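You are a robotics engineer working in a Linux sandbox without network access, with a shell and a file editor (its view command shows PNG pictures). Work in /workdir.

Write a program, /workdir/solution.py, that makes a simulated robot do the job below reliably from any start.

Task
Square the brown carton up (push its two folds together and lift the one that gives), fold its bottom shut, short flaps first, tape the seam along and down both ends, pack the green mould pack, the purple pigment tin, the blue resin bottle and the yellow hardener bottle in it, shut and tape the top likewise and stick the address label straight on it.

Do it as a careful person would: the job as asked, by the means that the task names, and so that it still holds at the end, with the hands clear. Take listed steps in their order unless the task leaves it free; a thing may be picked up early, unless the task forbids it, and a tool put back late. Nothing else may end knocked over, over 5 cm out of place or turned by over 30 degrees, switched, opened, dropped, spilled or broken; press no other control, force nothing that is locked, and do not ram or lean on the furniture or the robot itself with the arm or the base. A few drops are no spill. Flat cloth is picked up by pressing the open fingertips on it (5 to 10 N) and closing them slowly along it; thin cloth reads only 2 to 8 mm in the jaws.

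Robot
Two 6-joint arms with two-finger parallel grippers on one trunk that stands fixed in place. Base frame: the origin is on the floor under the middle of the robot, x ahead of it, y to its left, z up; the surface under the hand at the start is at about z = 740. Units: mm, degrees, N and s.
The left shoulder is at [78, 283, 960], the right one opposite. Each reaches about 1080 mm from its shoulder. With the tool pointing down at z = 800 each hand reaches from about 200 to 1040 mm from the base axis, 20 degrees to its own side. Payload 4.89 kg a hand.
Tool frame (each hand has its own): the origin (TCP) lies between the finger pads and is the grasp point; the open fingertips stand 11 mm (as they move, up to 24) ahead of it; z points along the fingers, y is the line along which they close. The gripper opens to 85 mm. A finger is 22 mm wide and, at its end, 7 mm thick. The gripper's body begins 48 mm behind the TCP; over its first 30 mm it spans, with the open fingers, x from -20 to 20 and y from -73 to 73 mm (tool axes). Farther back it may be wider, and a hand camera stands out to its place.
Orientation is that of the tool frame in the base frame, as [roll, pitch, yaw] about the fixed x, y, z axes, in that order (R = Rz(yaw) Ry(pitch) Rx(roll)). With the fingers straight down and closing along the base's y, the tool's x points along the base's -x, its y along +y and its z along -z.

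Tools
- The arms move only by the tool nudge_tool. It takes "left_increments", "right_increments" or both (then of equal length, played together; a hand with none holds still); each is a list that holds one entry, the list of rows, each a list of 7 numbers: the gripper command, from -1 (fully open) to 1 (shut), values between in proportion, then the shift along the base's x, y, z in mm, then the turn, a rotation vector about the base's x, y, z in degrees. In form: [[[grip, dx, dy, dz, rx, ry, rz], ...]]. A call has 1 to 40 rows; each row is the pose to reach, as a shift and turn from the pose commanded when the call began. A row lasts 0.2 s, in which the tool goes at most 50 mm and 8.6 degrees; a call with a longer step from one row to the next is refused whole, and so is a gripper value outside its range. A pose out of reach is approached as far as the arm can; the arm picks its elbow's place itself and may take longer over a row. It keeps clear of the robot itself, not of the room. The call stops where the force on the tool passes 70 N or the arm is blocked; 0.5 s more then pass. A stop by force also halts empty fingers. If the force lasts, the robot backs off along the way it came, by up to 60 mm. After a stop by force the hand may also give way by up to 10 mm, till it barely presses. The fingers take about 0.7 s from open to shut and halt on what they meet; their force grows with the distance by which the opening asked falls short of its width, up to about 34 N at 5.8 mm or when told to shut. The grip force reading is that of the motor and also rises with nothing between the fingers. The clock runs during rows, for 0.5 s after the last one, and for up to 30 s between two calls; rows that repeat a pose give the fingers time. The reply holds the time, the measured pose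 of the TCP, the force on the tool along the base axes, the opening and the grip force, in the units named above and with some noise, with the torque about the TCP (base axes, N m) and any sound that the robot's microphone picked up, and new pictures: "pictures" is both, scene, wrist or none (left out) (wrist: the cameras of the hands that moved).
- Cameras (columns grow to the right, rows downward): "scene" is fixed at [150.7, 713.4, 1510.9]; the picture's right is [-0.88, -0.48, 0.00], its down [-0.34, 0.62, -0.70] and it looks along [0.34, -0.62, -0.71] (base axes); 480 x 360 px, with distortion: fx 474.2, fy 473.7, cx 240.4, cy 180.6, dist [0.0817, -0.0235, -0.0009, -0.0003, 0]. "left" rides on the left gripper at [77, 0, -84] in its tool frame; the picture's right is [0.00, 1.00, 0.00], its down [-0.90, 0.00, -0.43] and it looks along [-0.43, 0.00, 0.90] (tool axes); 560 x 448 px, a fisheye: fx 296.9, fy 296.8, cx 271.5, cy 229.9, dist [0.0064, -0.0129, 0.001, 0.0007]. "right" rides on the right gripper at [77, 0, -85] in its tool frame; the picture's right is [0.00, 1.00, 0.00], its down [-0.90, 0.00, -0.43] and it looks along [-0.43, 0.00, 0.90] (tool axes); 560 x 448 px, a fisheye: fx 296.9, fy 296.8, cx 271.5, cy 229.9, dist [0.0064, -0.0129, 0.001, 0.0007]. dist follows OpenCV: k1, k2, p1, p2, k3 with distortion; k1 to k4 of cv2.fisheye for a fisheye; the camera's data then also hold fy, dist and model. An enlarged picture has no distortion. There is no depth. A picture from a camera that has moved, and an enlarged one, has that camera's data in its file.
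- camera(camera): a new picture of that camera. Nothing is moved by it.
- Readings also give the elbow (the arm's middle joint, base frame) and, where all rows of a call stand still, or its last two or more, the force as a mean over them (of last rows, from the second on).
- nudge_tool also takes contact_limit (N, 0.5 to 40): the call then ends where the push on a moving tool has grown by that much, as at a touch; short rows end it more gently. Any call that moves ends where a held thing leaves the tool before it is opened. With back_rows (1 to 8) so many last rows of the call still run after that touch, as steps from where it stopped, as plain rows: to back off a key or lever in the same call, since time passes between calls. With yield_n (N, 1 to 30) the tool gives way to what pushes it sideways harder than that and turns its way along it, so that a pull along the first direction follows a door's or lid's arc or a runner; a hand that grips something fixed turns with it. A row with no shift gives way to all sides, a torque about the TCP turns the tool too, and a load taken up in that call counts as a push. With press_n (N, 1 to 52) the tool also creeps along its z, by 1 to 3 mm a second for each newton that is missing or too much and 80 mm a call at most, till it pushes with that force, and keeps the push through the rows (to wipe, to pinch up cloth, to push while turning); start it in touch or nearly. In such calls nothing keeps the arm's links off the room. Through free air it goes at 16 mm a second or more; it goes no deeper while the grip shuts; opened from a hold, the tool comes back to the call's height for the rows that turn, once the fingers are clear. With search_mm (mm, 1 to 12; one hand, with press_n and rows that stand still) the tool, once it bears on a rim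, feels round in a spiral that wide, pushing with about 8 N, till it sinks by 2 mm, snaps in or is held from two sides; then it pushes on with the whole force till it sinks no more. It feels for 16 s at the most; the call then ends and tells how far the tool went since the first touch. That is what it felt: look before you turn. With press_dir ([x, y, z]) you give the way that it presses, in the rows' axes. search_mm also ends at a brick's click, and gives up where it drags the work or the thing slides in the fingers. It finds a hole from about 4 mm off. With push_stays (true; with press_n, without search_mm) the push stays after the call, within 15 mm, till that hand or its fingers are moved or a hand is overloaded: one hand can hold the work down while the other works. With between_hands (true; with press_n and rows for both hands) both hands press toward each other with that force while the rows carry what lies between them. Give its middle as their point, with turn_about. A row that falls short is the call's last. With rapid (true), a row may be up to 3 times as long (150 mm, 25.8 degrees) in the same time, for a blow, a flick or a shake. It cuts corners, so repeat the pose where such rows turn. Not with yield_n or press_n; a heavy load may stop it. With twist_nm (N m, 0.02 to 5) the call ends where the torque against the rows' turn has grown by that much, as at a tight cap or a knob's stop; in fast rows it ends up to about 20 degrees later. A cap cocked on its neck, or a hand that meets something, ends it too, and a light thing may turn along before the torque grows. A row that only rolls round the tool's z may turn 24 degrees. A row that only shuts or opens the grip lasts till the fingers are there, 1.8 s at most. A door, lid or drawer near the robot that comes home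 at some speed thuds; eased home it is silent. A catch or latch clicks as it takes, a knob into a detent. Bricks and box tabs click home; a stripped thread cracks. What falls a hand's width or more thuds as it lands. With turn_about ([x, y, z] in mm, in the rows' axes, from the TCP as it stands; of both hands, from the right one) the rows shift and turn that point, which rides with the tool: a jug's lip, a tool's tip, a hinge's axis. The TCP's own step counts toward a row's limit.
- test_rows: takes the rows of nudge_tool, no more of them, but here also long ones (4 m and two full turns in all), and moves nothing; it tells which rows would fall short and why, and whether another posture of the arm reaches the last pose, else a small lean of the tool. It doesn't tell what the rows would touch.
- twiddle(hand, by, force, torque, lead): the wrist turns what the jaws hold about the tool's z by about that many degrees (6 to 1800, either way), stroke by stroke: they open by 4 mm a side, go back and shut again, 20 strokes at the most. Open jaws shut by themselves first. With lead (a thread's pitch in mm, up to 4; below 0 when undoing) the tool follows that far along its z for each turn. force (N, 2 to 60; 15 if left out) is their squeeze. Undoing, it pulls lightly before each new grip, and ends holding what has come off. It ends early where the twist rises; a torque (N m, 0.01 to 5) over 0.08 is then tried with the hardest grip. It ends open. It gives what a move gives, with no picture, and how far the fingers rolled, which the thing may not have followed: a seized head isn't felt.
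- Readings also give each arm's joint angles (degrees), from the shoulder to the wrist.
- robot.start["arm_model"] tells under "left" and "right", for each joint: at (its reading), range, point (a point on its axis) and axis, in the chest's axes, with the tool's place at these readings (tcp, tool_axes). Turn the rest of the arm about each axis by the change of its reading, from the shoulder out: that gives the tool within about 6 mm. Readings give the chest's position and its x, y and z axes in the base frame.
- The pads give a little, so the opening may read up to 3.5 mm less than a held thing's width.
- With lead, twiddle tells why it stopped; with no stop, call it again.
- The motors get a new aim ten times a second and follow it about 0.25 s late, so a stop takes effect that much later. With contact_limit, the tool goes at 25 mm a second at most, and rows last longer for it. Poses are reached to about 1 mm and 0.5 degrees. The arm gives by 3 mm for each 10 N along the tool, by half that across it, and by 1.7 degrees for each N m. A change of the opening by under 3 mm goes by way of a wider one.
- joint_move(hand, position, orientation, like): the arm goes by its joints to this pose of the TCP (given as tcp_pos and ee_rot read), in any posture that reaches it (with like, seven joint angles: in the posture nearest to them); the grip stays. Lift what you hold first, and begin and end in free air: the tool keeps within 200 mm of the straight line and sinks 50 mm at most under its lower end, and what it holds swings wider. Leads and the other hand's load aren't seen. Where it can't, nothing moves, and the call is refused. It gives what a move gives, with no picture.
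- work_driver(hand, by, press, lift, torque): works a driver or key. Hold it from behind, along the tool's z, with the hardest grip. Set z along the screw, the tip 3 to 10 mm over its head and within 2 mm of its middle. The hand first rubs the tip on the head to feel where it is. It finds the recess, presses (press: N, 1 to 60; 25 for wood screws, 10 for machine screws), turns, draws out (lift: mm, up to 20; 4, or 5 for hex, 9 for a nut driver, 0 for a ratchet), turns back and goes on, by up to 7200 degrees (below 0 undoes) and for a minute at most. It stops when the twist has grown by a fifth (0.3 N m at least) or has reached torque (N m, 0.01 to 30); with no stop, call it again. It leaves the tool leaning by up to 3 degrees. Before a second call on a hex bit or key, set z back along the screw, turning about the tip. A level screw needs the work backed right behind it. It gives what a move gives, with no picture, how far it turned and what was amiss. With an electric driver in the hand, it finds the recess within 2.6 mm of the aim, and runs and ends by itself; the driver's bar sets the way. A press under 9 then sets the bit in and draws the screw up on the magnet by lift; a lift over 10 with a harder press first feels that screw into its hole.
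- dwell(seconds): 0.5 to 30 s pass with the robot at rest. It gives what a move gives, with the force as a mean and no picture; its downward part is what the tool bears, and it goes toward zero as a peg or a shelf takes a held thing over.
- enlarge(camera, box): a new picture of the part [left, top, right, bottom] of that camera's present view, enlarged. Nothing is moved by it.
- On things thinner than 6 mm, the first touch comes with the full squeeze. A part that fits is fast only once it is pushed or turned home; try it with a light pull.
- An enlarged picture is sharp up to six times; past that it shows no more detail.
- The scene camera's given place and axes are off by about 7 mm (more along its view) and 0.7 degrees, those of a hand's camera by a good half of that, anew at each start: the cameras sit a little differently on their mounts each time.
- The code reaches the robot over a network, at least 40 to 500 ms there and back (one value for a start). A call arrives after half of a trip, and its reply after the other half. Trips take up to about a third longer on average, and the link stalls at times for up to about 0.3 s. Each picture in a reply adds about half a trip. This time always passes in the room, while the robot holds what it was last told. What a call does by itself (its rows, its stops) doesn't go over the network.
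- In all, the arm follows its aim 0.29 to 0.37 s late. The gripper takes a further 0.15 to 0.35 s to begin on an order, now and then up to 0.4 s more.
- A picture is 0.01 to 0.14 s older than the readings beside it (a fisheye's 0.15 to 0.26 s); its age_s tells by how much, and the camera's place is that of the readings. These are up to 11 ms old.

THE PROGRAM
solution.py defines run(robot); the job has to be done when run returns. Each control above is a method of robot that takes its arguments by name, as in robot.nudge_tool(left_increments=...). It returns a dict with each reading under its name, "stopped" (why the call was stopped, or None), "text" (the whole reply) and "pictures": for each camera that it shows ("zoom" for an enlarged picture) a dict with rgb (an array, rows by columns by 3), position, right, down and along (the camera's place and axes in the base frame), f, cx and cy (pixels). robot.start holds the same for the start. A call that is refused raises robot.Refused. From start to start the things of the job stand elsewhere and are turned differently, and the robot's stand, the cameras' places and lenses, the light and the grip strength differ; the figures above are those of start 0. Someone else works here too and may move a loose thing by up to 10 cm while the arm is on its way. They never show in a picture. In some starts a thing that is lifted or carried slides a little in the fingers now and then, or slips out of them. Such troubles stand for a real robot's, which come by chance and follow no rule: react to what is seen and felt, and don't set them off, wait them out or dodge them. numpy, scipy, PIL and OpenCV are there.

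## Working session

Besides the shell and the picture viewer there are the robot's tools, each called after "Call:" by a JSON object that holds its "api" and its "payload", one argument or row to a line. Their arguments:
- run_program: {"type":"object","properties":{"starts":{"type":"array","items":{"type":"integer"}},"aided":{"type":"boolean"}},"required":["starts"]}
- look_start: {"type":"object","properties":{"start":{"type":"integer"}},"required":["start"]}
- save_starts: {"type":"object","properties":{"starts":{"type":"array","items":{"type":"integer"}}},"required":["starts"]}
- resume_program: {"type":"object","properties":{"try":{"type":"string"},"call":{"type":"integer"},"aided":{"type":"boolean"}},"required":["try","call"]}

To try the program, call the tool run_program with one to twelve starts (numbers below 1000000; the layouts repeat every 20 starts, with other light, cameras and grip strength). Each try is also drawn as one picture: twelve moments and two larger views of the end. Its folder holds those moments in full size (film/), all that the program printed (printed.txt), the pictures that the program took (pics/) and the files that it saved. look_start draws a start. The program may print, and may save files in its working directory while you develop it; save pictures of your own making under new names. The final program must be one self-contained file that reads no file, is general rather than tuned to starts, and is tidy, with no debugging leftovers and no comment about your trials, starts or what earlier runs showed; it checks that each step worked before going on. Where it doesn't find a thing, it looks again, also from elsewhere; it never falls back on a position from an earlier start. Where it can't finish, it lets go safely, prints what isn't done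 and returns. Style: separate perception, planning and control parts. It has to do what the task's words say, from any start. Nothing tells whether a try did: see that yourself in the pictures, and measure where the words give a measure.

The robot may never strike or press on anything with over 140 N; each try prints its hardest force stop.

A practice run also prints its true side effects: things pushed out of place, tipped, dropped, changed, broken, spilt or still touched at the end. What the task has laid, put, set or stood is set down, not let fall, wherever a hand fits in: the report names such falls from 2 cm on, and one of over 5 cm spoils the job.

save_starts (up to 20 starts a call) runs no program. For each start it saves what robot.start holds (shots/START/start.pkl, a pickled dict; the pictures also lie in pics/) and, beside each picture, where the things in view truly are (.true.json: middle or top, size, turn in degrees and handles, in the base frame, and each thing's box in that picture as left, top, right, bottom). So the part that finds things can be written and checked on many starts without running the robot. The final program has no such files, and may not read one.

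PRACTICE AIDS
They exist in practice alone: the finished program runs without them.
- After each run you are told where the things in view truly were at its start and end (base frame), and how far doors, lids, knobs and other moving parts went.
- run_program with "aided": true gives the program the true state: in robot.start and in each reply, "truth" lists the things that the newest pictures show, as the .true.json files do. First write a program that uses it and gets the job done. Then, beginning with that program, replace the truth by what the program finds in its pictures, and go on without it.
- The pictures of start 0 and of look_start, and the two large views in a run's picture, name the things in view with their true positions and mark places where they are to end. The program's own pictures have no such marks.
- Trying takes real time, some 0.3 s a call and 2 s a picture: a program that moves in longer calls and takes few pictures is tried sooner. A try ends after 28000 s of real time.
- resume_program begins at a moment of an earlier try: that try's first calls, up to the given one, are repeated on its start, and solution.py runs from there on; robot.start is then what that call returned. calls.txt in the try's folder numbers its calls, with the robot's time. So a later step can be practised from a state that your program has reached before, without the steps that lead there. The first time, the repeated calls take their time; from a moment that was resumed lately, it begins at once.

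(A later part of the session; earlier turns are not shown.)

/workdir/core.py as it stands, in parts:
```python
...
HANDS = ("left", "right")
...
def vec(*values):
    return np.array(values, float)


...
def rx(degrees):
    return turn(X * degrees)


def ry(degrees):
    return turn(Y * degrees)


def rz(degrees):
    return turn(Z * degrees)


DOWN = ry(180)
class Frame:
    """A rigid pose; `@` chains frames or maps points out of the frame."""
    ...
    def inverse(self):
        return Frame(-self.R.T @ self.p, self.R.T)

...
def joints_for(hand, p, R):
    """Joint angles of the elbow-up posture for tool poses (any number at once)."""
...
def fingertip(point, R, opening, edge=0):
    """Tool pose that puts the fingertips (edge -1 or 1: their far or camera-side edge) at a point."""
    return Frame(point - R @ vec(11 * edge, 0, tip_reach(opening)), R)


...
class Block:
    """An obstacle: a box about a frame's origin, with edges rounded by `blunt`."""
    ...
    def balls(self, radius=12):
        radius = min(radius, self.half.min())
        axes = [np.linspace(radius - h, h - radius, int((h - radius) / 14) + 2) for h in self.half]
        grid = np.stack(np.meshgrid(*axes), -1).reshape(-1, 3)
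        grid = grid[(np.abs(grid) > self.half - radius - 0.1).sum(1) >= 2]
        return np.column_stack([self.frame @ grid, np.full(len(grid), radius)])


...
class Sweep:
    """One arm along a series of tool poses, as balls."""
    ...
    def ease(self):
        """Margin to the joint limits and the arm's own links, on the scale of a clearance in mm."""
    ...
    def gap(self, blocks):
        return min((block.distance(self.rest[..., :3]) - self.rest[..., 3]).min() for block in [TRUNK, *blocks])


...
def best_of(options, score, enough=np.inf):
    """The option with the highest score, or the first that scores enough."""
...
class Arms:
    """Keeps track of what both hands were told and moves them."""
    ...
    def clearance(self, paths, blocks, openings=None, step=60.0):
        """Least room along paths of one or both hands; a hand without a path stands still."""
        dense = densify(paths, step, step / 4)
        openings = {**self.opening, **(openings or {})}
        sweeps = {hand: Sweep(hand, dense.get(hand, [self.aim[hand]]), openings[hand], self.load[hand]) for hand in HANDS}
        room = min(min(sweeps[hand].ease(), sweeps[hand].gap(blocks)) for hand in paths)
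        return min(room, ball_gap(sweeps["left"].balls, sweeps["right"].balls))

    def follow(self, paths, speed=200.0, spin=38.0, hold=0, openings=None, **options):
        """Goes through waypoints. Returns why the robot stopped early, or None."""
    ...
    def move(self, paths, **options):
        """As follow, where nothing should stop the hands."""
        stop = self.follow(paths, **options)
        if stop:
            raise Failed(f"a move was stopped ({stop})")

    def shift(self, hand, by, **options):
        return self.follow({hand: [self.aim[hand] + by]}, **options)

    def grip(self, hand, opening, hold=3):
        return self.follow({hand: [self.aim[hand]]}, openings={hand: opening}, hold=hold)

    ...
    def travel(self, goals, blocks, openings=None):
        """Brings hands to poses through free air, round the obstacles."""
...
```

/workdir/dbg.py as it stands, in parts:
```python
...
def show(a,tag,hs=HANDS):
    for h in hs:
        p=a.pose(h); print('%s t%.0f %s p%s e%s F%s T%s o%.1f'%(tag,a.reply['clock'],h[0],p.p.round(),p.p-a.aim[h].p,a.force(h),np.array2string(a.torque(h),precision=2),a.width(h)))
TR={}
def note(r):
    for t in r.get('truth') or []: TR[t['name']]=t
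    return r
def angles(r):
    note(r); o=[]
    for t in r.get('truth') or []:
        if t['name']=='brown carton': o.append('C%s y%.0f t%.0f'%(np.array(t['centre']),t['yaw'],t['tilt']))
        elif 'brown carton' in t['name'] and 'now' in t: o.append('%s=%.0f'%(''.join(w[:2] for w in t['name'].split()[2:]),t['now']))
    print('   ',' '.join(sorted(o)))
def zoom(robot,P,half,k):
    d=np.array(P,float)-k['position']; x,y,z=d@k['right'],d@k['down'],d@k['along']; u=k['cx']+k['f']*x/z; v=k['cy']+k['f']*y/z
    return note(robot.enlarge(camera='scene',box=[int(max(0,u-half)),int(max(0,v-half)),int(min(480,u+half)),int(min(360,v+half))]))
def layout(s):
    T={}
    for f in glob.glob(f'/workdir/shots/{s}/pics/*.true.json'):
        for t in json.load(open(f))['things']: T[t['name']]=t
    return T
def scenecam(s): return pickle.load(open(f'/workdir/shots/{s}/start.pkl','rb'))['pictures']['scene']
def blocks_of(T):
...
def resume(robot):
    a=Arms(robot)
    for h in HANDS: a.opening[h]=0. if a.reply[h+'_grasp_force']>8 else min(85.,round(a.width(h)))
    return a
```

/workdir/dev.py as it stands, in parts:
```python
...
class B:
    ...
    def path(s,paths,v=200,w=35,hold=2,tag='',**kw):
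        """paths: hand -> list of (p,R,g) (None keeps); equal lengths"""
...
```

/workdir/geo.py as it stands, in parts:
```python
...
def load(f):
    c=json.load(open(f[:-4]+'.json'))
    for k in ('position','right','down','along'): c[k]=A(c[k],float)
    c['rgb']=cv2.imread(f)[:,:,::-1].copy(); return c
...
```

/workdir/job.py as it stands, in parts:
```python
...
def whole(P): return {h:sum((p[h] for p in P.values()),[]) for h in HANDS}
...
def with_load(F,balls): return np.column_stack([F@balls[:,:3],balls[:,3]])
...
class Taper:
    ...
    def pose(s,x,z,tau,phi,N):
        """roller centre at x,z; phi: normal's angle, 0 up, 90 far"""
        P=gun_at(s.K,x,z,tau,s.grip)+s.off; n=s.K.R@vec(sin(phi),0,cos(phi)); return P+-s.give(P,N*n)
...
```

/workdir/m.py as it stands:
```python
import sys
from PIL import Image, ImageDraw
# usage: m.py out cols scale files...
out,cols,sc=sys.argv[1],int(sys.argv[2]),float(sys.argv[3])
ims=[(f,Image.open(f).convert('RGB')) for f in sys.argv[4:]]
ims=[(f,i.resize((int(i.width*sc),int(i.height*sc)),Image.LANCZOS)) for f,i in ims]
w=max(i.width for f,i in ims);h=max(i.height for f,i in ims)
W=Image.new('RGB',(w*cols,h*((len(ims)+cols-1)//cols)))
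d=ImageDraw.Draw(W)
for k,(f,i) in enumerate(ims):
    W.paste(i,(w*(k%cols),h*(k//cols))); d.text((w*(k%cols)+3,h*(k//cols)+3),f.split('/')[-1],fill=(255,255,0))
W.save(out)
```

Call:
{"api": "resume_program", "payload": {
  "try": "030_start3",
  "call": 155,
  "aided": true
}}

```text
start 3: the program ran to its end; ended at 355 s after 25 calls; force stops 0; side effects: none; picture: runs/031_start3/film.png
truly, at the start (base frame, mm): brown carton middle [484.0, 70.0, 742.0], turned -93.0 degrees; green mould pack middle [357.0, -225.0, 761.0], turned -91.0 degrees; brown carton inside top [440.0, 72.0, 808.0], turned -93.0 degrees; purple pigment tin middle [335.0, -40.0, 756.0], turned 156.0 degrees; blue resin bottle middle [656.0, -36.0, 780.0], turned -128.0 degrees; yellow hardener bottle middle [556.0, -219.0, 775.0], turned -7.0 degrees; address label middle [655.0, -194.0, 815.0], turned -86.0 degrees; upper cottage storey middle [535.0, -308.0, 767.0], turned -110.0 degrees; red cottage roof middle [632.0, -338.0, 771.0], turned -90.0 degrees; lower cottage storey middle [457.0, -353.0, 763.0], turned -75.0 degrees; red tape gun middle [503.0, 263.0, 769.0], turned 3.0 degrees; label feeder middle [735.0, -189.0, 808.0], turned -86.0 degrees; garden base middle [532.0, -538.0, 753.0], turned -90.0 degrees; red turret top middle [382.0, -293.0, 754.0], turned -90.0 degrees; brown carton left top flap middle [566.0, 96.0, 748.0], turned to 0.0 degrees (shut 90.0, open 0.0); battery tea light middle [372.0, -373.0, 757.0], turned -90.0 degrees
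truly, at the end (base frame, mm): brown carton middle [483.0, 91.0, 856.0], turned -180.0 degrees; green mould pack middle [357.0, -225.0, 761.0], turned -91.0 degrees; brown carton inside top [483.0, 25.0, 901.0], turned -180.0 degrees; purple pigment tin middle [335.0, -40.0, 756.0], turned 156.0 degrees; blue resin bottle middle [656.0, -36.0, 780.0], turned -128.0 degrees; yellow hardener bottle middle [556.0, -219.0, 775.0], turned -7.0 degrees; address label middle [655.0, -194.0, 815.0], turned -86.0 degrees; brown carton right bottom flap middle [419.0, 24.0, 903.0], turned to 90.0 degrees (shut 90.0, open 0.0); brown carton back bottom flap middle [482.0, -9.0, 907.0], turned to 90.3 degrees (shut 90.0, open 0.0); brown carton front bottom flap middle [483.0, 58.0, 907.0], turned to 90.4 degrees (shut 90.0, open 0.0); brown carton right wall middle [386.0, 24.0, 856.0], turned to 89.1 degrees (shut 90.0, open 0.0); brown carton left bottom flap middle [546.0, 25.0, 903.0], turned to 90.0 degrees (shut 90.0, open 0.0); brown carton back wall middle [482.0, -42.0, 856.0], turned to 90.9 degrees (shut 90.0, open 0.0); brown carton right top flap middle [386.0, 24.0, 777.0], turned to -0.0 degrees (shut 90.0, open 0.0); brown carton left wall middle [579.0, 25.0, 856.0], turned to 89.1 degrees (shut 90.0, open 0.0); brown carton back top flap middle [482.0, -42.0, 773.0], turned to 1.0 degrees (shut 90.0, open 0.0)
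truly, parts that move: brown carton left top flap turns from 90 (shut) to 0 (open) degrees: 0 at the start, 0 to 0 on the way, -0 at the end; brown carton left bottom flap turns from 90 (shut) to 0 (open) degrees: 90 at the start, 90 to 90 on the way, 90 at the end; brown carton front bottom flap turns from 90 (shut) to 0 (open) degrees: 90.3 at the start, 90.3 to 90.4 on the way, 90.4 at the end; brown carton back bottom flap turns from 90 (shut) to 0 (open) degrees: 90.4 at the start, 90.3 to 90.4 on the way, 90.3 at the end; brown carton left wall turns from 90 (shut) to 0 (open) degrees: 89.2 at the start, 89.1 to 89.2 on the way, 89.1 at the end; brown carton back wall turns from 90 (shut) to 0 (open) degrees: 90.8 at the start, 90.8 to 90.9 on the way, 90.9 at the end; brown carton right bottom flap turns from 90 (shut) to 0 (open) degrees: 90 at the start, 90 to 90 on the way, 90 at the end; brown carton right wall turns from 90 (shut) to 0 (open) degrees: 89.2 at the start, 89.1 to 89.2 on the way, 89.1 at the end
 (-110.5, 30, 58, -90, 4.5) got 4.4 F [-4.4  0.3  1.8] T [0.01 0.82 0.04] o 22.2 off [-3.4  0.  -2. ] roller [-112.4   -0.    30.8] c 0.92
 (-110.5, 12, 58, -90, 4.5) got 5.4 F [-5.4  0.1  1.1] T [0.02 0.92 0.04] o 22.2 off [-4.2  0.  -2. ] roller [-111.9    0.8   12.4] c 0.92
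 (-110.5, -8, 58, -90, 4.5) got 5.0 F [-5.  -0.1  0.7] T [0.04 0.69 0.04] o 22.5 off [-4.7  0.  -2. ] roller [-111.9    1.    -6.1] c 0.92
 (-110.5, -8, 48, -90, 3) got 2.3 F [-2.3  0.1  1.1] T [0.04 0.65 0.05] o 21.9 off [-4.7  0.  -2. ] roller [-111.5   -0.1   -8.2] c 1.20
 (-110.5, -8, 42, -90, 3) got 1.3 F [-1.3  0.7  0.6] T [0.09 0.61 0.06] o 21.9 off [-4.7  0.  -2. ] roller [-111.6    0.5   -6.8] c 1.36
snap 42 ['stopped', 'text', 'clock', 'chest position', 'chest axes', 'heard', 'truth', 'pictures']
 (-138.5, -8, 47, -90, 0) got 0.4 F [-0.4 -0.4 -0.4] T [0.06 0.28 0.  ] o 21.9 off [-4.7  0.  -2. ] roller [-143.4   -1.1   -8.8] c 1.23
    C[483.  91. 856.] y-180 t90 babofl=90 bawa=91 frbofl=90 frtofl=0 lebofl=90 ribofl=90 ritofl=-0 riwa=89
over t328 r p[454. 243. 920.] e[-1.6  0.2  1.3] F[ 0.  -0.4 -3.8] T[-0.17  0.32 -0.01] o21.9
grip 36.3264095074805 [-51.1 -18.   -5.3]
tip t331 r p[476. 244. 837.] e[-0.   0.4  1.2] F[ 0.3 -0.2 -1. ] T[-0.13 -0.03 -0.02] o21.9
15 t333 r p[466. 243. 814.] e[-0.1  0.3  0.7] F[-1.4  0.2 -0.9] T[-0.13 -0.1   0.06] o21.9
8 t334 r p[458. 243. 791.] e[0.3 0.3 0. ] F[ 0.5  0.  -1.6] T[-0.14 -0.17  0.02] o21.9
0 t336 r p[453. 244. 770.] e[0.5 1.8 5.3] F[ 1.7 -3.  10. ] T[-0.18 -0.26  0.01] o21.9
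{'name': 'red tape gun', 'centre': [501.0, 264.0, 769.0], 'size': [307.0, 125.0, 58.0], 'yaw': 4.0, 'tilt': 0, 'foot_top_z': [740.0, 798.0], 'handles': [[408.0, 241.0, 769.0]]}
a move was stopped (out of reach)
```

```bash
cd /workdir; ls runs/031_start3/pics/*.png; python3 m.py v/a.png 2 1.0 runs/031_start3/pics/*zoom.png runs/031_start3/pics/*left.png; tail -12 runs/031_start3/calls.txt
```

```text
runs/031_start3/pics/204_zoom.png
runs/031_start3/pics/207_zoom.png
runs/031_start3/pics/209_right.png
runs/031_start3/pics/217_right.png
runs/031_start3/pics/222_left.png
runs/031_start3/pics/224_left.png
169 332.6 s nudge_tool
170 334.5 s nudge_tool
171 336.3 s nudge_tool
172 339.4 s nudge_tool
173 340.8 s nudge_tool
174 341.1 s camera
175 347.1 s nudge_tool
176 350.9 s nudge_tool
177 352.8 s nudge_tool
178 353.0 s camera
179 355.0 s nudge_tool
180 355.3 s camera
```

View /workdir/v/a.png

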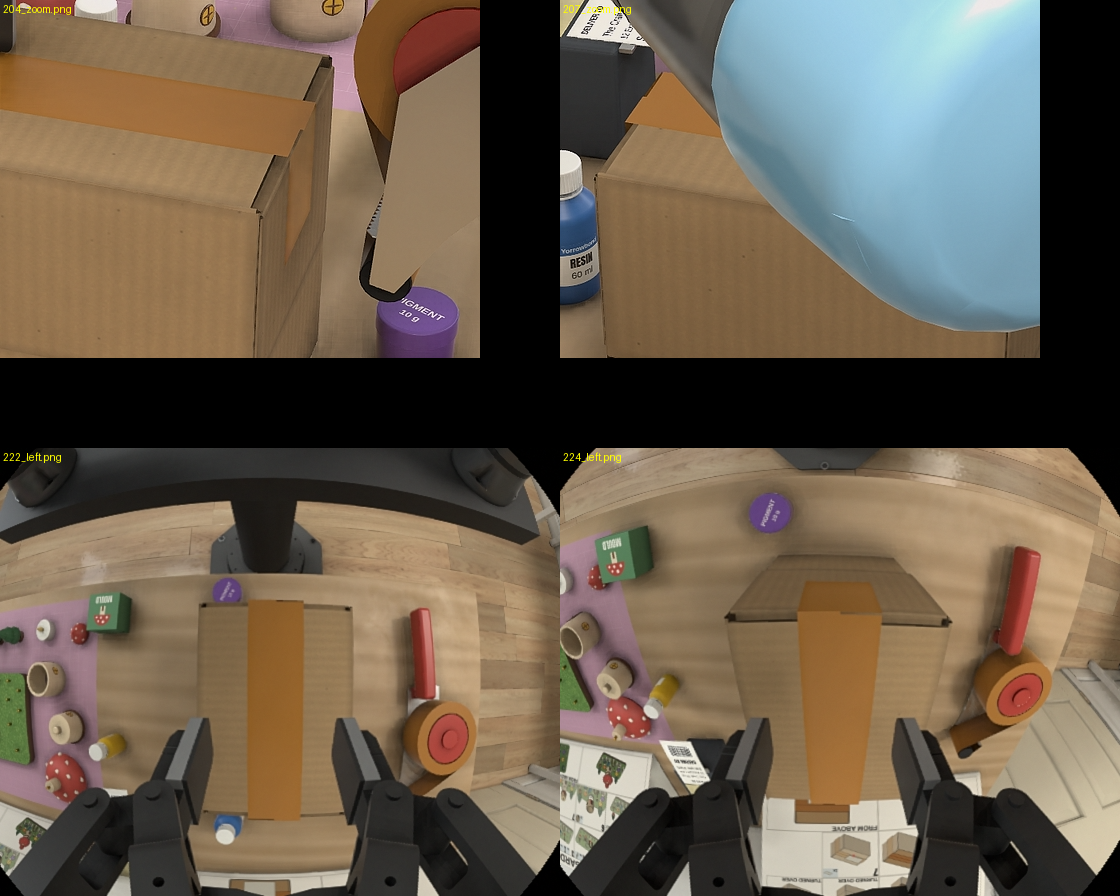

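```bash
cd /workdir
cat > solution.py <<'E'
import sys; sys.path.insert(0,'/workdir')
from job import *
def run(robot):
    a=resume(robot); k=scenecam(3); T=layout(3); Bd=blocks_of(T); B=list(Bd.values())
    a.travel({'left':Frame((450,300,1100),DOWN)},B+[Block(Frame((483,24,824)),(200,140,170))])
    U=Frame((482.5,24.5,856))
    def paths(U0,U1,alpha,lift):
        def hand(h,U,gap,w=60):
            s=SIDE[h]; return U@fingertip(vec(0,s*(68.5+gap),0),ry(alpha)@rx(-25*s)@rz(-90*s)@DOWN,w,-1)
        Us=[U0]+[Frame((U0.p[0]+(U1.p[0]-U0.p[0])*t,U0.p[1],740+lift),ry(90*t)) for t in np.linspace(0,1,10)]+[U1+5*Z]
        return dict(near={h:[hand(h,U0+90*Z,35),hand(h,U0,22)] for h in HANDS},squeeze={h:[hand(h,U0,-3.5)] for h in HANDS},
          carry={h:[hand(h,U,-3.5) for U in Us] for h in HANDS},down={h:[hand(h,U1+-1*Z,-3.5)] for h in HANDS},
          off={h:[hand(h,U1,8),hand(h,U1,22)] for h in HANDS},away={h:[hand(h,U1+120*Z,40)] for h in HANDS})
    for U0,U1,size in ((U,Frame((515,24.5,740+98.5),ry(90)),(200,140,110)),(Frame((515,24.5,740+98.5)),Frame((490,24.5,793),ry(90)),(230,140,200))):
        sc={al:a.clearance(whole(paths(U0,U1,al,215)),B,{h:60 for h in HANDS}) for al in range(-60,0,5)}; print({k:round(v) for k,v in sc.items()})
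        carry(a,paths(U0,U1,max(sc,key=sc.get),215),B,U0,size)
    angles(zoom(robot,(490,25,850),60,k))
E
```

```text
(no output)
```

Call:
{"api": "resume_program", "payload": {
  "try": "031_start3",
  "call": 180,
  "aided": true
}}

```text
start 3: the program ran to its end; ended at 399 s after 18 calls; force stops 0; side effects: none; picture: runs/032_start3/film.png
truly, at the start (base frame, mm): brown carton middle [484.0, 70.0, 742.0], turned -93.0 degrees; green mould pack middle [357.0, -225.0, 761.0], turned -91.0 degrees; brown carton inside top [440.0, 72.0, 808.0], turned -93.0 degrees; purple pigment tin middle [335.0, -40.0, 756.0], turned 156.0 degrees; blue resin bottle middle [656.0, -36.0, 780.0], turned -128.0 degrees; yellow hardener bottle middle [556.0, -219.0, 775.0], turned -7.0 degrees; address label middle [655.0, -194.0, 815.0], turned -86.0 degrees; upper cottage storey middle [535.0, -308.0, 767.0], turned -110.0 degrees; red cottage roof middle [632.0, -338.0, 771.0], turned -90.0 degrees; lower cottage storey middle [457.0, -353.0, 763.0], turned -75.0 degrees; red tape gun middle [503.0, 263.0, 769.0], turned 3.0 degrees; label feeder middle [735.0, -189.0, 808.0], turned -86.0 degrees; garden base middle [532.0, -538.0, 753.0], turned -90.0 degrees; red turret top middle [382.0, -293.0, 754.0], turned -90.0 degrees; brown carton left top flap middle [566.0, 96.0, 748.0], turned to 0.0 degrees (shut 90.0, open 0.0); battery tea light middle [372.0, -373.0, 757.0], turned -90.0 degrees
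truly, at the end (base frame, mm): brown carton middle [490.0, 93.0, 792.0], turned -1.0 degrees; green mould pack middle [357.0, -225.0, 761.0], turned -91.0 degrees; purple pigment tin middle [335.0, -40.0, 756.0], turned 156.0 degrees; blue resin bottle middle [656.0, -36.0, 780.0], turned -128.0 degrees; yellow hardener bottle middle [556.0, -219.0, 775.0], turned -7.0 degrees; address label middle [655.0, -194.0, 815.0], turned -86.0 degrees; brown carton front top flap middle [490.0, 93.0, 876.0], turned to 0.4 degrees (shut 90.0, open 0.0); brown carton back top flap middle [491.0, -40.0, 876.0], turned to 0.9 degrees (shut 90.0, open 0.0); brown carton back wall middle [491.0, -41.0, 792.0], turned to 90.9 degrees (shut 90.0, open 0.0); brown carton right top flap middle [587.0, 26.0, 872.0], turned to 0.0 degrees (shut 90.0, open 0.0); brown carton left top flap middle [394.0, 27.0, 872.0], turned to 0.1 degrees (shut 90.0, open 0.0); red tape gun middle [501.0, 265.0, 769.0], turned 4.0 degrees; brown carton right wall middle [587.0, 25.0, 792.0], turned to 89.1 degrees (shut 90.0, open 0.0); brown carton front bottom flap middle [490.0, 60.0, 742.0], turned to 90.3 degrees (shut 90.0, open 0.0); brown carton back bottom flap middle [491.0, -7.0, 742.0], turned to 90.2 degrees (shut 90.0, open 0.0); brown carton left wall middle [394.0, 27.0, 792.0], turned to 89.1 degrees (shut 90.0, open 0.0)
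truly, parts that move: brown carton left top flap turns from 90 (shut) to 0 (open) degrees: 0 at the start, 0 to 0.1 on the way, 0.1 at the end; brown carton left bottom flap turns from 90 (shut) to 0 (open) degrees: 90 at the start, 90 to 90 on the way, 90 at the end; brown carton front bottom flap turns from 90 (shut) to 0 (open) degrees: 90.4 at the start, 90.3 to 90.4 on the way, 90.3 at the end; brown carton back bottom flap turns from 90 (shut) to 0 (open) degrees: 90.4 at the start, 90.2 to 90.4 on the way, 90.2 at the end; brown carton left wall turns from 90 (shut) to 0 (open) degrees: 89.1 at the start, 89.1 to 89.1 on the way, 89.1 at the end; brown carton back wall turns from 90 (shut) to 0 (open) degrees: 90.9 at the start, 90.9 to 90.9 on the way, 90.9 at the end; brown carton right bottom flap turns from 90 (shut) to 0 (open) degrees: 90 at the start, 89.9 to 90 on the way, 89.9 at the end; brown carton right wall turns from 90 (shut) to 0 (open) degrees: 89.1 at the start, 89.1 to 89.1 on the way, 89.1 at the end
{-60: 24, -55: 27, -50: 31, -45: 35, -40: 27, -35: 15, -30: 3, -25: -8, -20: -21, -15: -35, -10: -45, -5: -59}
squeeze t367 l p[474. 112. 865.] e[0.4 4.5 0.1] F[ 0.2 12.1 -0.3] T[0.08 0.06 0.1 ] o60.6
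squeeze t367 r p[475. -60. 864.] e[ 0.7 -1.9 -0.5] F[ -0.6 -11.7  -1. ] T[-0.18 -0.04 -0.11] o59.9
carried t374 l p[522. 112. 853.] e[-1.   4.3  0.8] F[ 0.9 11.7 -0.8] T[ 0.15 -0.03 -0.06] o60.6
carried t374 r p[522. -60. 851.] e[-1.7 -2.1 -0.9] F[ -0.5 -12.1   0.3] T[0.01 0.   0.18] o59.9
down t375 l p[524. 111. 848.] e[0.2 4.1 2.1] F[ 1.5 11.1  2.2] T[ 0.11  0.05 -0.08] o61.0
down t375 r p[522. -60. 846.] e[-1.4 -2.3  0.2] F[ -1.6 -12.4   1.1] T[0.02 0.02 0.22] o60.2
    C[516.  92. 839.] y-87 t91 babofl=90 batofl=1 bawa=91 frbofl=90 frtofl=0 letofl=-0 ribofl=90 ritofl=0 riwa=89
{-60: 22, -55: 18, -50: 13, -45: 8, -40: 3, -35: -9, -30: -26, -25: -42, -20: -49, -15: -66, -10: -74, -5: -74}
squeeze t386 l p[505. 111. 844.] e[ 0.1  3.7 -0.1] F[-0.6 10.9 -1.1] T[0.17 0.03 0.08] o60.4
squeeze t386 r p[505. -61. 844.] e[ 0.7 -2.8 -0.7] F[  0.8 -11.8   1. ] T[ 0.05 -0.02 -0.2 ] o60.4
carried t393 l p[496. 113. 809.] e[-0.2  5.5  0.3] F[-1.7 11.1  0.3] T[ 0.04 -0.04 -0.17] o60.4
carried t393 r p[495. -59. 809.] e[-0.8 -1.   0.5] F[  1.1 -12.2  -0.7] T[-0.18 -0.01 -0.02] o60.4
down t395 l p[496. 112. 804.] e[0.  5.  1.1] F[-0.1 11.1  2.3] T[ 0.05  0.05 -0.17] o60.8
down t395 r p[495. -60. 803.] e[-0.8 -1.7  0.5] F[ -0.1 -13.7   1.3] T[-0.14  0.01  0.03] o61.1
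    C[490.  93. 792.] y-1 t90 babofl=90 batofl=1 bawa=91 frbofl=90 frtofl=0 letofl=0 lewa=89 ribofl=90 ritofl=0 riwa=89
    C[490.  93. 792.] y-1 t90 babofl=90 batofl=1 bawa=91 frbofl=90 frtofl=0 letofl=0 lewa=89 ribofl=90 ritofl=0 riwa=89
```

```bash
cd /workdir
cat >> job.py <<'E'
def splay(a,K,blocks,last=110,look=None):
    def P(h,ph,r=48,out=0):
        s=SIDE[h]; R=rx(-15*s)@rz(-90*s)@DOWN; u=vec(0,s*sin(ph),cos(ph)); m=vec(0,-s*cos(ph),sin(ph))
        return K@fingertip(vec(0,s*65,51)+r*u+m*(out+11*abs(m@R[:,0])),R,60)
    p={h:P(h,0,48,12) for h in HANDS}
    print(a.clearance({h:[p[h]] for h in HANDS},blocks,{h:60 for h in HANDS}))
    a.travel({h:p[h]+50*Z for h in HANDS},blocks+[Block(K,(200,140,232))],{h:60 for h in HANDS}); a.move({h:[p[h]] for h in HANDS})
    for phs in ([0,15,30,45],[60,75,90],[100,last]):
        print(a.follow({h:[P(h,ph) for ph in phs] for h in HANDS},speed=50,hold=2)); show(a,phs[-1]); angles(look())
    a.move({h:[P(h,ph) for ph in (90,75,60)]+[P(h,50,48,10),P(h,50,48,10)+80*Z] for h in HANDS},speed=80); angles(look())
def pack(a,K,blocks,P,height,width,depth,spot,push,look):
    """P: frame at the thing's foot"""
    w=width+16; rel=fingertip(vec(0,0,height-depth+3),rx(15)@rz(-90)@DOWN,width)
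    box=Block(K+30*Z,(200,260,170))
    opts=[P@Frame(R=rz(y))@rel for y in range(0,360,90 if width>50 else 15)]
    g,sc=best_of(opts,lambda g:a.clearance({'right':[g+120*Z,g]},blocks+[box],{'right':w})-abs(joints_for('right',g.p,g.R)[5])*.02); print('pick',sc)
    a.travel({'right':g+120*Z},blocks+[box],{'right':w}); a.move({'right':[g]}); a.grip('right',0,3); show(a,'grip',['right'])
    a.load['right']=with_load(rel.inverse(),Block(Frame((0,0,height/2)),(width,width,height)).balls())
    a.shift('right',130*Z,hold=2); show(a,'lift',['right'])
    at=lambda x,y,z:K@Frame((x,y,-46+z))@rel
    a.travel({'right':at(*spot,185)},blocks+[box]); a.move({'right':[at(*spot,8)]},speed=120,hold=2); show(a,'in',['right'])
    print(a.shift('right',-16*Z,contact_limit=3,speed=15)); show(a,'down',['right']); z=(K.inverse()@a.pose('right')@rel.inverse()).p[2]+46; print('z',z)
    a.load['right']=None; a.grip('right',width+10,2); a.shift('right',Z*(depth+8))
    if push:
        f=lambda z,w:K@fingertip(vec(-push*16,spot[1],-46+z),rel.R,w)
        a.move({'right':[f(height+8,0)]},openings={'right':0},hold=5); a.move({'right':[f(height-16,0)]},speed=80); show(a,'between',['right'])
        for w in (20,40,60,80): a.move({'right':[f(height-16,w)]},openings={'right':w},hold=1)
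        show(a,'pushed',['right']); a.grip('right',60,1)
    a.move({'right':[a.aim['right']+150*Z]}); r=note(a.robot.camera(camera='right')); angles(r)
E
cat > solution.py <<'E'
import sys; sys.path.insert(0,'/workdir')
from job import *
def run(robot):
    a=resume(robot); k=scenecam(3); T=layout(3); Bd=blocks_of(T); B=list(Bd.values())
    K=Frame((490.5,26,792.5),rz(-.5)); look=lambda:zoom(robot,K.p+50*Z,60,k)
    splay(a,K,B,110,look)
    a.travel({'left':Frame((450,450,1100),DOWN)},B)
    for n,w,d,spot,push in (('green mould pack',55,22,(-18,0),-1),('purple pigment tin',41,20,(20,0),1),('blue resin bottle',38,42,(0,28),0),('yellow hardener bottle',31,38,(0,-30),0)):
        t=T[n]; Bd.pop(n)
        pack(a,K,list(Bd.values()),Frame((*t['centre'][:2],740),rz(t['yaw'])),t['size'][2],w,d,spot,push,look)
        print(n,K.inverse()@TR[n]['centre'],TR[n].get('tilt'))
E
```

```text
(no output)
```

Call:
{"api": "resume_program", "payload": {
  "try": "032_start3",
  "call": 198,
  "aided": true
}}

```text
start 3: the program crashed; ended at 487 s after 40 calls; force stops 1, the hardest at 74 N; side effects: kit mould is still touched; picture: runs/033_start3/film.png
truly, at the start (base frame, mm): brown carton middle [484.0, 70.0, 742.0], turned -93.0 degrees; green mould pack middle [357.0, -225.0, 761.0], turned -91.0 degrees; brown carton inside top [440.0, 72.0, 808.0], turned -93.0 degrees; purple pigment tin middle [335.0, -40.0, 756.0], turned 156.0 degrees; blue resin bottle middle [656.0, -36.0, 780.0], turned -128.0 degrees; yellow hardener bottle middle [556.0, -219.0, 775.0], turned -7.0 degrees; address label middle [655.0, -194.0, 815.0], turned -86.0 degrees; upper cottage storey middle [535.0, -308.0, 767.0], turned -110.0 degrees; red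 cottage roof middle [632.0, -338.0, 771.0], turned -90.0 degrees; lower cottage storey middle [457.0, -353.0, 763.0], turned -75.0 degrees; red tape gun middle [503.0, 263.0, 769.0], turned 3.0 degrees; label feeder middle [735.0, -189.0, 808.0], turned -86.0 degrees; garden base middle [532.0, -538.0, 753.0], turned -90.0 degrees; red turret top middle [382.0, -293.0, 754.0], turned -90.0 degrees; brown carton left top flap middle [566.0, 96.0, 748.0], turned to 0.0 degrees (shut 90.0, open 0.0); battery tea light middle [372.0, -373.0, 757.0], turned -90.0 degrees
truly, at the end (base frame, mm): brown carton middle [496.0, 92.0, 792.0], turned 0.0 degrees; green mould pack middle [484.0, 36.0, 766.0], turned 82.0 degrees; brown carton inside top [496.0, 25.0, 748.0], turned 0.0 degrees; purple pigment tin middle [550.0, 24.0, 767.0], turned -95.0 degrees; blue resin bottle middle [656.0, -36.0, 780.0], turned -128.0 degrees; yellow hardener bottle middle [556.0, -219.0, 775.0], turned -7.0 degrees; address label middle [655.0, -194.0, 815.0], turned -86.0 degrees; brown carton back wall middle [498.0, -42.0, 792.0], turned to 90.9 degrees (shut 90.0, open 0.0); brown carton left wall middle [400.0, 25.0, 792.0], turned to 89.1 degrees (shut 90.0, open 0.0); brown carton left bottom flap middle [433.0, 25.0, 745.0], turned to 89.6 degrees (shut 90.0, open 0.0); brown carton back bottom flap middle [498.0, -9.0, 742.0], turned to 90.0 degrees (shut 90.0, open 0.0); brown carton front bottom flap middle [496.0, 59.0, 742.0], turned to 90.0 degrees (shut 90.0, open 0.0); brown carton left top flap middle [401.0, 25.0, 872.0], turned to 1.4 degrees (shut 90.0, open 0.0); brown carton back top flap middle [498.0, -70.0, 860.0], turned to -59.7 degrees (shut 90.0, open 0.0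); brown carton right bottom flap middle [561.0, 25.0, 745.0], turned to 89.6 degrees (shut 90.0, open 0.0); brown carton front top flap middle [496.0, 119.0, 862.0], turned to -56.2 degrees (shut 90.0, open 0.0)
truly, parts that move: brown carton left top flap turns from 90 (shut) to 0 (open) degrees: 0 at the start, 0 to 1.5 on the way, 1.4 at the end; brown carton right bottom flap turns from 90 (shut) to 0 (open) degrees: 90 at the start, 89.6 to 90 on the way, 89.6 at the end; brown carton back bottom flap turns from 90 (shut) to 0 (open) degrees: 90.3 at the start, 90 to 90.3 on the way, 90 at the end; brown carton front bottom flap turns from 90 (shut) to 0 (open) degrees: 90.4 at the start, 90 to 90.4 on the way, 90 at the end; brown carton right wall turns from 90 (shut) to 0 (open) degrees: 89.1 at the start, 89.1 to 89.1 on the way, 89.1 at the end; brown carton left bottom flap turns from 90 (shut) to 0 (open) degrees: 90 at the start, 89.6 to 90 on the way, 89.6 at the end; brown carton back wall turns from 90 (shut) to 0 (open) degrees: 90.9 at the start, 90.9 to 90.9 on the way, 90.9 at the end; brown carton right top flap turns from 90 (shut) to 0 (open) degrees: -0 at the start, -3.6 to -0 on the way, -1.4 at the end
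e[2.4 4.1 0.8] F[ 0.2 -0.3  1.9] T[0.   0.01 0.  ] o54.5
lift t424 r p[ 360. -216.  911.] e[ 3.1  4.3 -0.9] F[0.1 0.  0.2] T[ 0.    0.   -0.01] o54.5
in t433 r p[475.  25. 796.] e[2.6 4.3 0.1] F[-0.3  0.2 -1.2] T[-0.03  0.02  0.01] o54.1
stopped in row 3 (right hand): the force on the tool changed by as much as was asked; the commanded pose now lies on the row's line, as far along as the tool got
down t434 r p[475.  25. 794.] e[0. 0. 0.] F[ 0.8 -0.3  0.8] T[ 0.03  0.05 -0.06] o54.1
z 5.999660354711175
between t441 r p[510.  21. 810.] e[ 4.   1.1 14.3] F[ 3.7 -1.5 34.2] T[-0.17  0.06  0.04] o0.0
pushed t449 r p[505.  22. 785.] e[-1.2 -1.1  1.2] F[ 0.  -0.7  5.3] T[-0.08  0.1   0.03] o80.8
    C[478.  91. 792.] y-1 t90 babofl=90 batofl=-60 bawa=91 frtofl=-56 letofl=0 lewa=89 ribofl=90 ritofl=-1 riwa=89
green mould pack [-24.6   9.8 -25.5] 4
pick 0.808481716074686
grip t467 r p[333. -33. 778.] e[1.7 2.2 1.7] F[-0.3 -0.3 -0.5] T[0.01 0.   0.  ] o40.0
lift t469 r p[330. -34. 907.] e[-1.9  1.5  0.5] F[ 0.8  0.6 -1. ] T[ 0.01 -0.02  0.  ] o40.0
in t479 r p[514.  19. 809.] e[ 3.3 -1.2 18.2] F[-3.9 -2.3 47.2] T[-0.08  0.99  0.  ] o40.0
stopped in row 2 (right hand): the force on the tool changed by as much as was asked; the commanded pose now lies on the row's line, as far along as the tool got
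down t480 r p[516.  19. 810.] e[0. 0. 0.] F[1.3 0.2 6.2] T[-0.02  0.02  0.03] o40.0
z 27.202191211474506
Traceback (most recent call last):
  File "solution.py", line 10, in run
    pack(a,K,list(Bd.values()),Frame((*t['centre'][:2],740),rz(t['yaw'])),t['size'][2],w,d,spot,push,look)
    ~~~~^^^^^^^^^^^^^^^^^^^^^^^^^^^^^^^^^^^^^^^^^^^^^^^^^^^^^^^^^^^^^^^^^^^^^^^^^^^^^^^^^^^^^^^^^^^^^^^^^^
  File "/workdir/job.py", line 129, in pack
    a.move({'right':[f(height+8,0)]},openings={'right':0},hold=5); a.move({'right':[f(height-16,0)]},speed=80); show(a,'between',['right'])
                                                                   ~~~~~~^^^^^^^^^^^^^^^^^^^^^^^^^^^^^^^^^^^^^
  File "/workdir/core.py", line 325, in move
    raise Failed(f"a move was stopped ({stop})")
core.Failed: a move was stopped (stopped in row 2 (right hand): the force on the tool passed its limit at 74 N (the readings are from after the stop); the commanded pose is now the measured one)
```

```bash
cd /workdir; head -18 runs/033_start3/printed.txt; python3 m.py v/a.png 3 0.8 runs/033_start3/pics/*zoom.png runs/033_start3/pics/*right.png; tail -42 runs/033_start3/calls.txt | tr '\n' ';'
```

```text
22.387874179330403
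None
45 t405 l p[491. 123. 902.] e[-0.5 -0.2  0.3] F[ 0.1 -5.9  1.7] T[-0.09 -0.01 -0.03] o59.9
45 t405 r p[492. -66. 901.] e[ 1.8  5.2 -0.5] F[0.  6.7 1.2] T[ 0.17 -0.02 -0.02] o59.7
    C[489.  91. 792.] y0 t90 babofl=90 batofl=-39 bawa=91 frbofl=90 frtofl=-46 letofl=0 lewa=89 ribofl=90 ritofl=0 riwa=89
None
90 t408 l p[491. 145. 867.] e[-0.9  1.   2.7] F[ 1.  -1.5  3.9] T[-0.02 -0.02 -0.01] o60.3
90 t408 r p[491. -89. 864.] e[1.9 2.5 0.2] F[0.8 0.9 4.2] T[-0.03 -0.03  0.04] o60.1
    C[489.  91. 792.] y0 t90 babofl=90 batofl=-92 bawa=91 frbofl=90 frtofl=-89 letofl=0 lewa=89 ritofl=0 riwa=89
None
110 t410 l p[491. 144. 848.] e[-0.6  3.1  2.2] F[-0.8 -1.2  5.8] T[-0.12 -0.02 -0.05] o60.3
110 t410 r p[492. -87. 847.] e[2.1 1.8 1.7] F[ 0.7 -0.4  6.2] T[ 0.06 -0.05  0.02] o60.3
    C[489.  91. 792.] y0 t90 babofl=90 batofl=-114 bawa=91 frbofl=90 frtofl=-107 letofl=0 lewa=89 ritofl=0 riwa=89
    C[489.  91. 792.] y0 t90 babofl=90 batofl=-60 bawa=91 frbofl=90 frtofl=-56 letofl=0 lewa=89 ribofl=90 ritofl=0 riwa=89
pick 32.653320056242805
grip t422 r p[ 360. -216.  783.] e[2.4 4.1 0.8] F[ 0.2 -0.3  1.9] T[0.   0.01 0.  ] o54.5
lift t424 r p[ 360. -216.  911.] e[ 3.1  4.3 -0.9] F[0.1 0.  0.2] T[ 0.    0.   -0.01] o54.5
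in t433 r p[475.  25. 796.] e[2.6 4.3 0.1] F[-0.3  0.2 -1.2] T[-0.03  0.02  0.01] o54.1
197 397.9 s nudge_tool;198 398.1 s enlarge;199 400.7 s nudge_tool;200 401.9 s nudge_tool;201 404.8 s nudge_tool;202 405.0 s enlarge;203 407.6 s nudge_tool;204 407.8 s enlarge;205 409.8 s nudge_tool;206 410.0 s enlarge;207 413.2 s nudge_tool;208 413.4 s enlarge;209 416.8 s nudge_tool;210 418.7 s nudge_tool;211 420.1 s nudge_tool;212 422.4 s nudge_tool;213 424.4 s nudge_tool;214 430.3 s nudge_tool;215 433.1 s nudge_tool;216 434.4 s nudge_tool;217 436.3 s nudge_tool;218 437.3 s nudge_tool;219 439.3 s nudge_tool;220 440.6 s nudge_tool;221 443.2 s nudge_tool;222 445.0 s nudge_tool;223 446.9 s nudge_tool;224 448.7 s nudge_tool;225 454.7 s nudge_tool;226 456.4 s nudge_tool;227 456.6 s camera;228 463.6 s nudge_tool;229 465.0 s nudge_tool;230 467.0 s nudge_tool;231 469.1 s nudge_tool;232 475.8 s nudge_tool;233 478.7 s nudge_tool;234 479.9 s nudge_tool;235 482.6 s nudge_tool;236 483.6 s nudge_tool;237 485.8 s nudge_tool;238 487.2 s nudge_tool;
```

View /workdir/runs/033_start3/film.png

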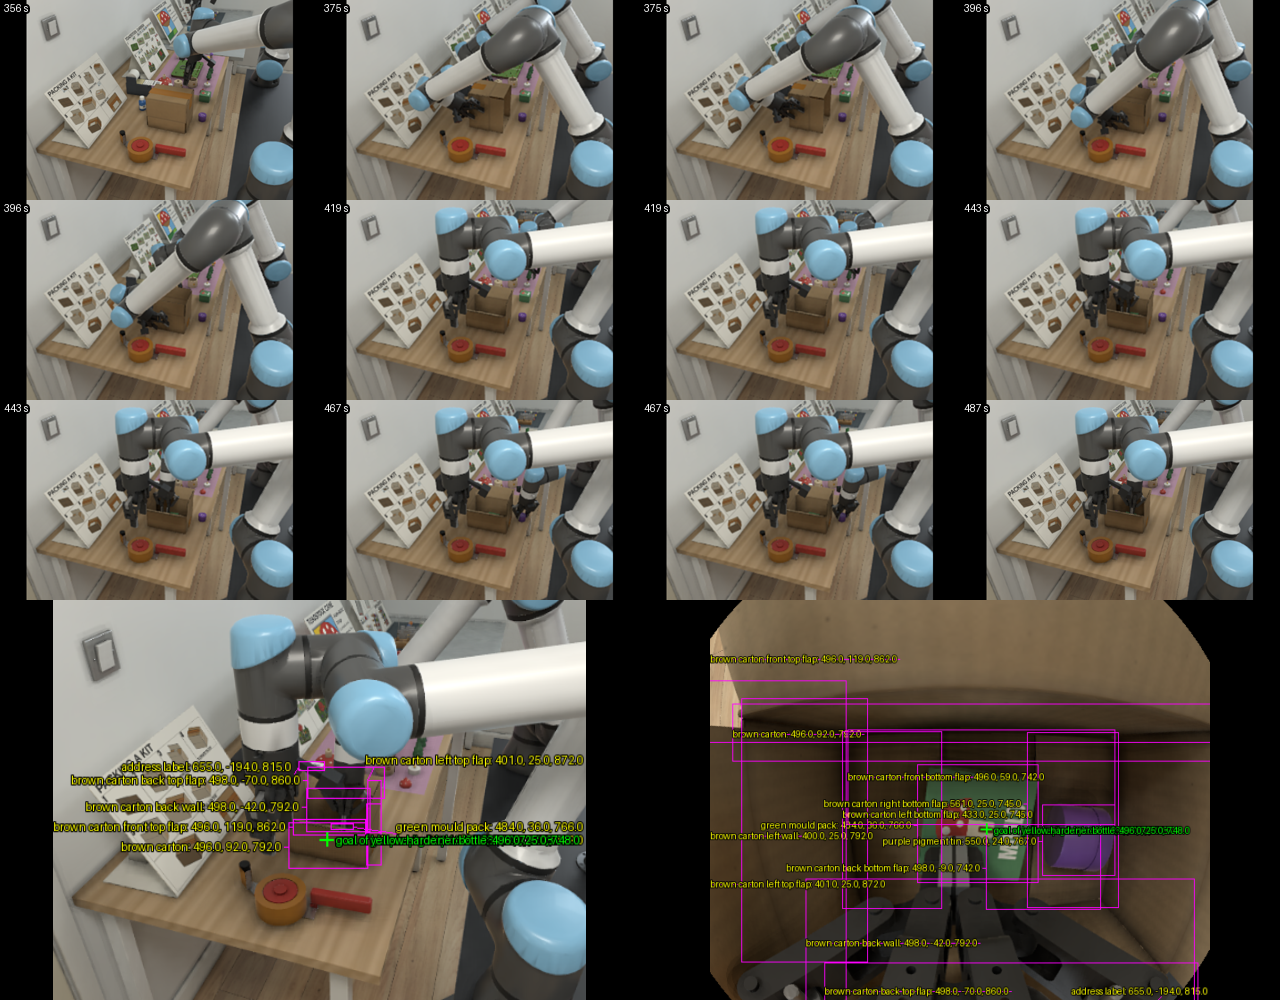

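```bash
cd /workdir
python3 - <<'E'
import re
s=open('dbg.py').read()
s=s.replace("    a=Arms(robot)\n","    a=Arms(robot); a.reply=robot.dwell(seconds=.7); a.aim={h:a.pose(h) for h in HANDS}\n")
open('dbg.py','w').write(s)
s=open('job.py').read()
s=s[:s.index('def pack(')]
s+='''
def carton_blocks(K,short=0,long=0):
    B=[]
    for k in range(4):
        half,width,hinge,th=((95,130,47,short),(65,190,51,long))[k%2]; F=K@Frame(R=rz(90*k))
        B+=[Block(F@Frame((half+1.75,0,(hinge-53)/2)),(3.5,width+7,hinge+53)),Block(F@Frame((half,0,hinge),ry(-th))@Frame((1.75,0,32.5)),(3.5,width,65))]
    return B
def pack(a,K,blocks,P,height,width,depth,spot,lean,look):
    """P: frame at the thing's foot"""
    w=width+16; rel=fingertip(vec(0,0,height-depth+3),rx(15)@rz(-90)@DOWN,width)
    box=Block(K+30*Z,(200,260,170)); CB=carton_blocks(K,0,-56)
    opts=[P@Frame(R=rz(y))@rel for y in range(0,360,90 if width>50 else 15)]
    g,sc=best_of(opts,lambda g:a.clearance({'right':[g+120*Z,g]},blocks+CB,{'right':w})-abs(joints_for('right',g.p,g.R)[5])*.02); print('pick',sc)
    a.travel({'right':g+120*Z},blocks+[box],{'right':w}); a.move({'right':[g]}); a.grip('right',0,3); show(a,'grip',['right'])
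    a.load['right']=with_load(rel.inverse(),Block(Frame((0,0,height/2)),(width,width,height)).balls())
    a.shift('right',130*Z,hold=2); show(a,'lift',['right'])
    edge=vec(-np.sign(lean)*width/2,0,0)
    at=lambda z,dx=0:K@Frame(vec(spot[0]+dx,spot[1],-46+z)+edge,ry(-lean))@Frame(-edge)@rel
    way=[at(185,-spot[0]*.5),at(60,-spot[0]*.2),at(8)]
    print('room',a.clearance({'right':way+[at(0)]},CB,{'right':width+10},20))
    a.travel({'right':way[0]},blocks+[box]); a.move({'right':way[1:]},speed=120,hold=2); show(a,'in',['right'])
    print(a.shift('right',-16*Z,contact_limit=3,speed=15)); show(a,'down',['right']); print('z',a.pose('right').p-at(0).p)
    a.load['right']=None; a.grip('right',width+10,2); p=a.aim['right']
    a.move({'right':[p+p.R[:,2]*-(depth+8),way[0]]}); r=note(a.robot.camera(camera='right')); angles(r)
'''
open('job.py','w').write(s)
E
cat > solution.py <<'E'
import sys; sys.path.insert(0,'/workdir')
from job import *
def run(robot):
    a=resume(robot); k=scenecam(3); T=layout(3); Bd=blocks_of(T); B=list(Bd.values())
    K=Frame((490,24.5,792.5),rz(0)); look=lambda:zoom(robot,K.p+50*Z,60,k)
    for n,w,d,spot,lean in (('green mould pack',55,22,(-58,0),-21),('purple pigment tin',41,20,(60,0),21),('blue resin bottle',38,42,(0,26),0),('yellow hardener bottle',31,38,(0,-30),0)):
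        t=T[n]; Bd.pop(n)
        pack(a,K,list(Bd.values()),Frame((*t['centre'][:2],740),rz(t['yaw'])),t['size'][2],w,d,spot,lean,look)
        print(n,K.inverse()@TR[n]['centre'],TR[n].get('tilt'))
E
python3 - <<'E'
from job import *
K=Frame((490,24.5,792.5)); CB=carton_blocks(K,0,-56)
for height,width,depth,spot,lean in ((42,55,22,(-58,0),-21),(32,41,20,(60,0),21),(80,38,42,(0,26),0),(70,31,38,(0,-30),0)):
  for pitch in (5,10,15,20):
    rel=fingertip(vec(0,0,height-depth+3),rx(pitch)@rz(-90)@DOWN,width)
    edge=vec(-np.sign(lean)*width/2,0,0)
    at=lambda z,dx=0:K@Frame(vec(spot[0]+dx,spot[1],-46+z)+edge,ry(-lean))@Frame(-edge)@rel
    s=Sweep('right',[at(0)],width+10); print(width,pitch,at(0).p-K.p,[round(s.gap([b])) for b in CB],s.ease().round())
E
```

```text
55 5 [-41.   -1.7   3.5] [47, 47, 30, 15, 9, 7, 30, 27] 128.0
55 10 [-41.1  -3.4   3.2] [47, 48, 35, 26, 9, 6, 22, 17] 134.0
55 15 [-41.2  -5.    2.9] [48, 48, 41, 36, 9, 6, 14, 6] 140.0
55 20 [-41.4  -6.7   2.4] [49, 48, 48, 46, 7, 5, 6, -5] 146.0
41 5 [45.4 -1.9 -4.2] [6, 6, 23, 8, 53, 36, 25, 21] 92.0
41 10 [45.5 -3.8 -4.4] [5, 5, 28, 20, 53, 35, 19, 10] 101.0
41 15 [45.7 -5.7 -4.8] [5, 5, 34, 30, 54, 35, 10, -1] 110.0
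41 20 [45.9 -7.5 -5.4] [4, 5, 41, 40, 55, 40, 1, -12] 119.0
38 5 [ 0.  24.  17.3] [36, 27, 26, 18, 36, 27, 60, 59] 111.0
38 10 [ 0.  22.1 17. ] [36, 27, 29, 29, 36, 27, 51, 48] 118.0
38 15 [ 0.  20.2 16.6] [35, 27, 30, 36, 35, 27, 42, 37] 125.0
38 20 [ 0.  18.3 16. ] [34, 27, 31, 41, 34, 27, 33, 25] 132.0
31 5 [  0.  -32.   12.1] [35, 27, 48, 45, 35, 27, 11, 11] 112.0
31 10 [  0.  -34.   11.8] [34, 27, 58, 56, 34, 27, 5, 5] 119.0
31 15 [  0.  -36.   11.4] [33, 27, 67, 67, 33, 27, 0, 0] 127.0
31 20 [  0.  -37.9  10.8] [32, 27, 77, 77, 32, 27, -5, -8] 134.0
```

```bash
cd /workdir; sed -i 's/rel=fingertip(vec(0,0,height-depth+3),rx(15)@rz(-90)@DOWN,width)/rel=fingertip(vec(0,0,height-depth+3),rx(8 if lean else 3)@rz(-90)@DOWN,width)/' job.py
```

```text
(no output)
```

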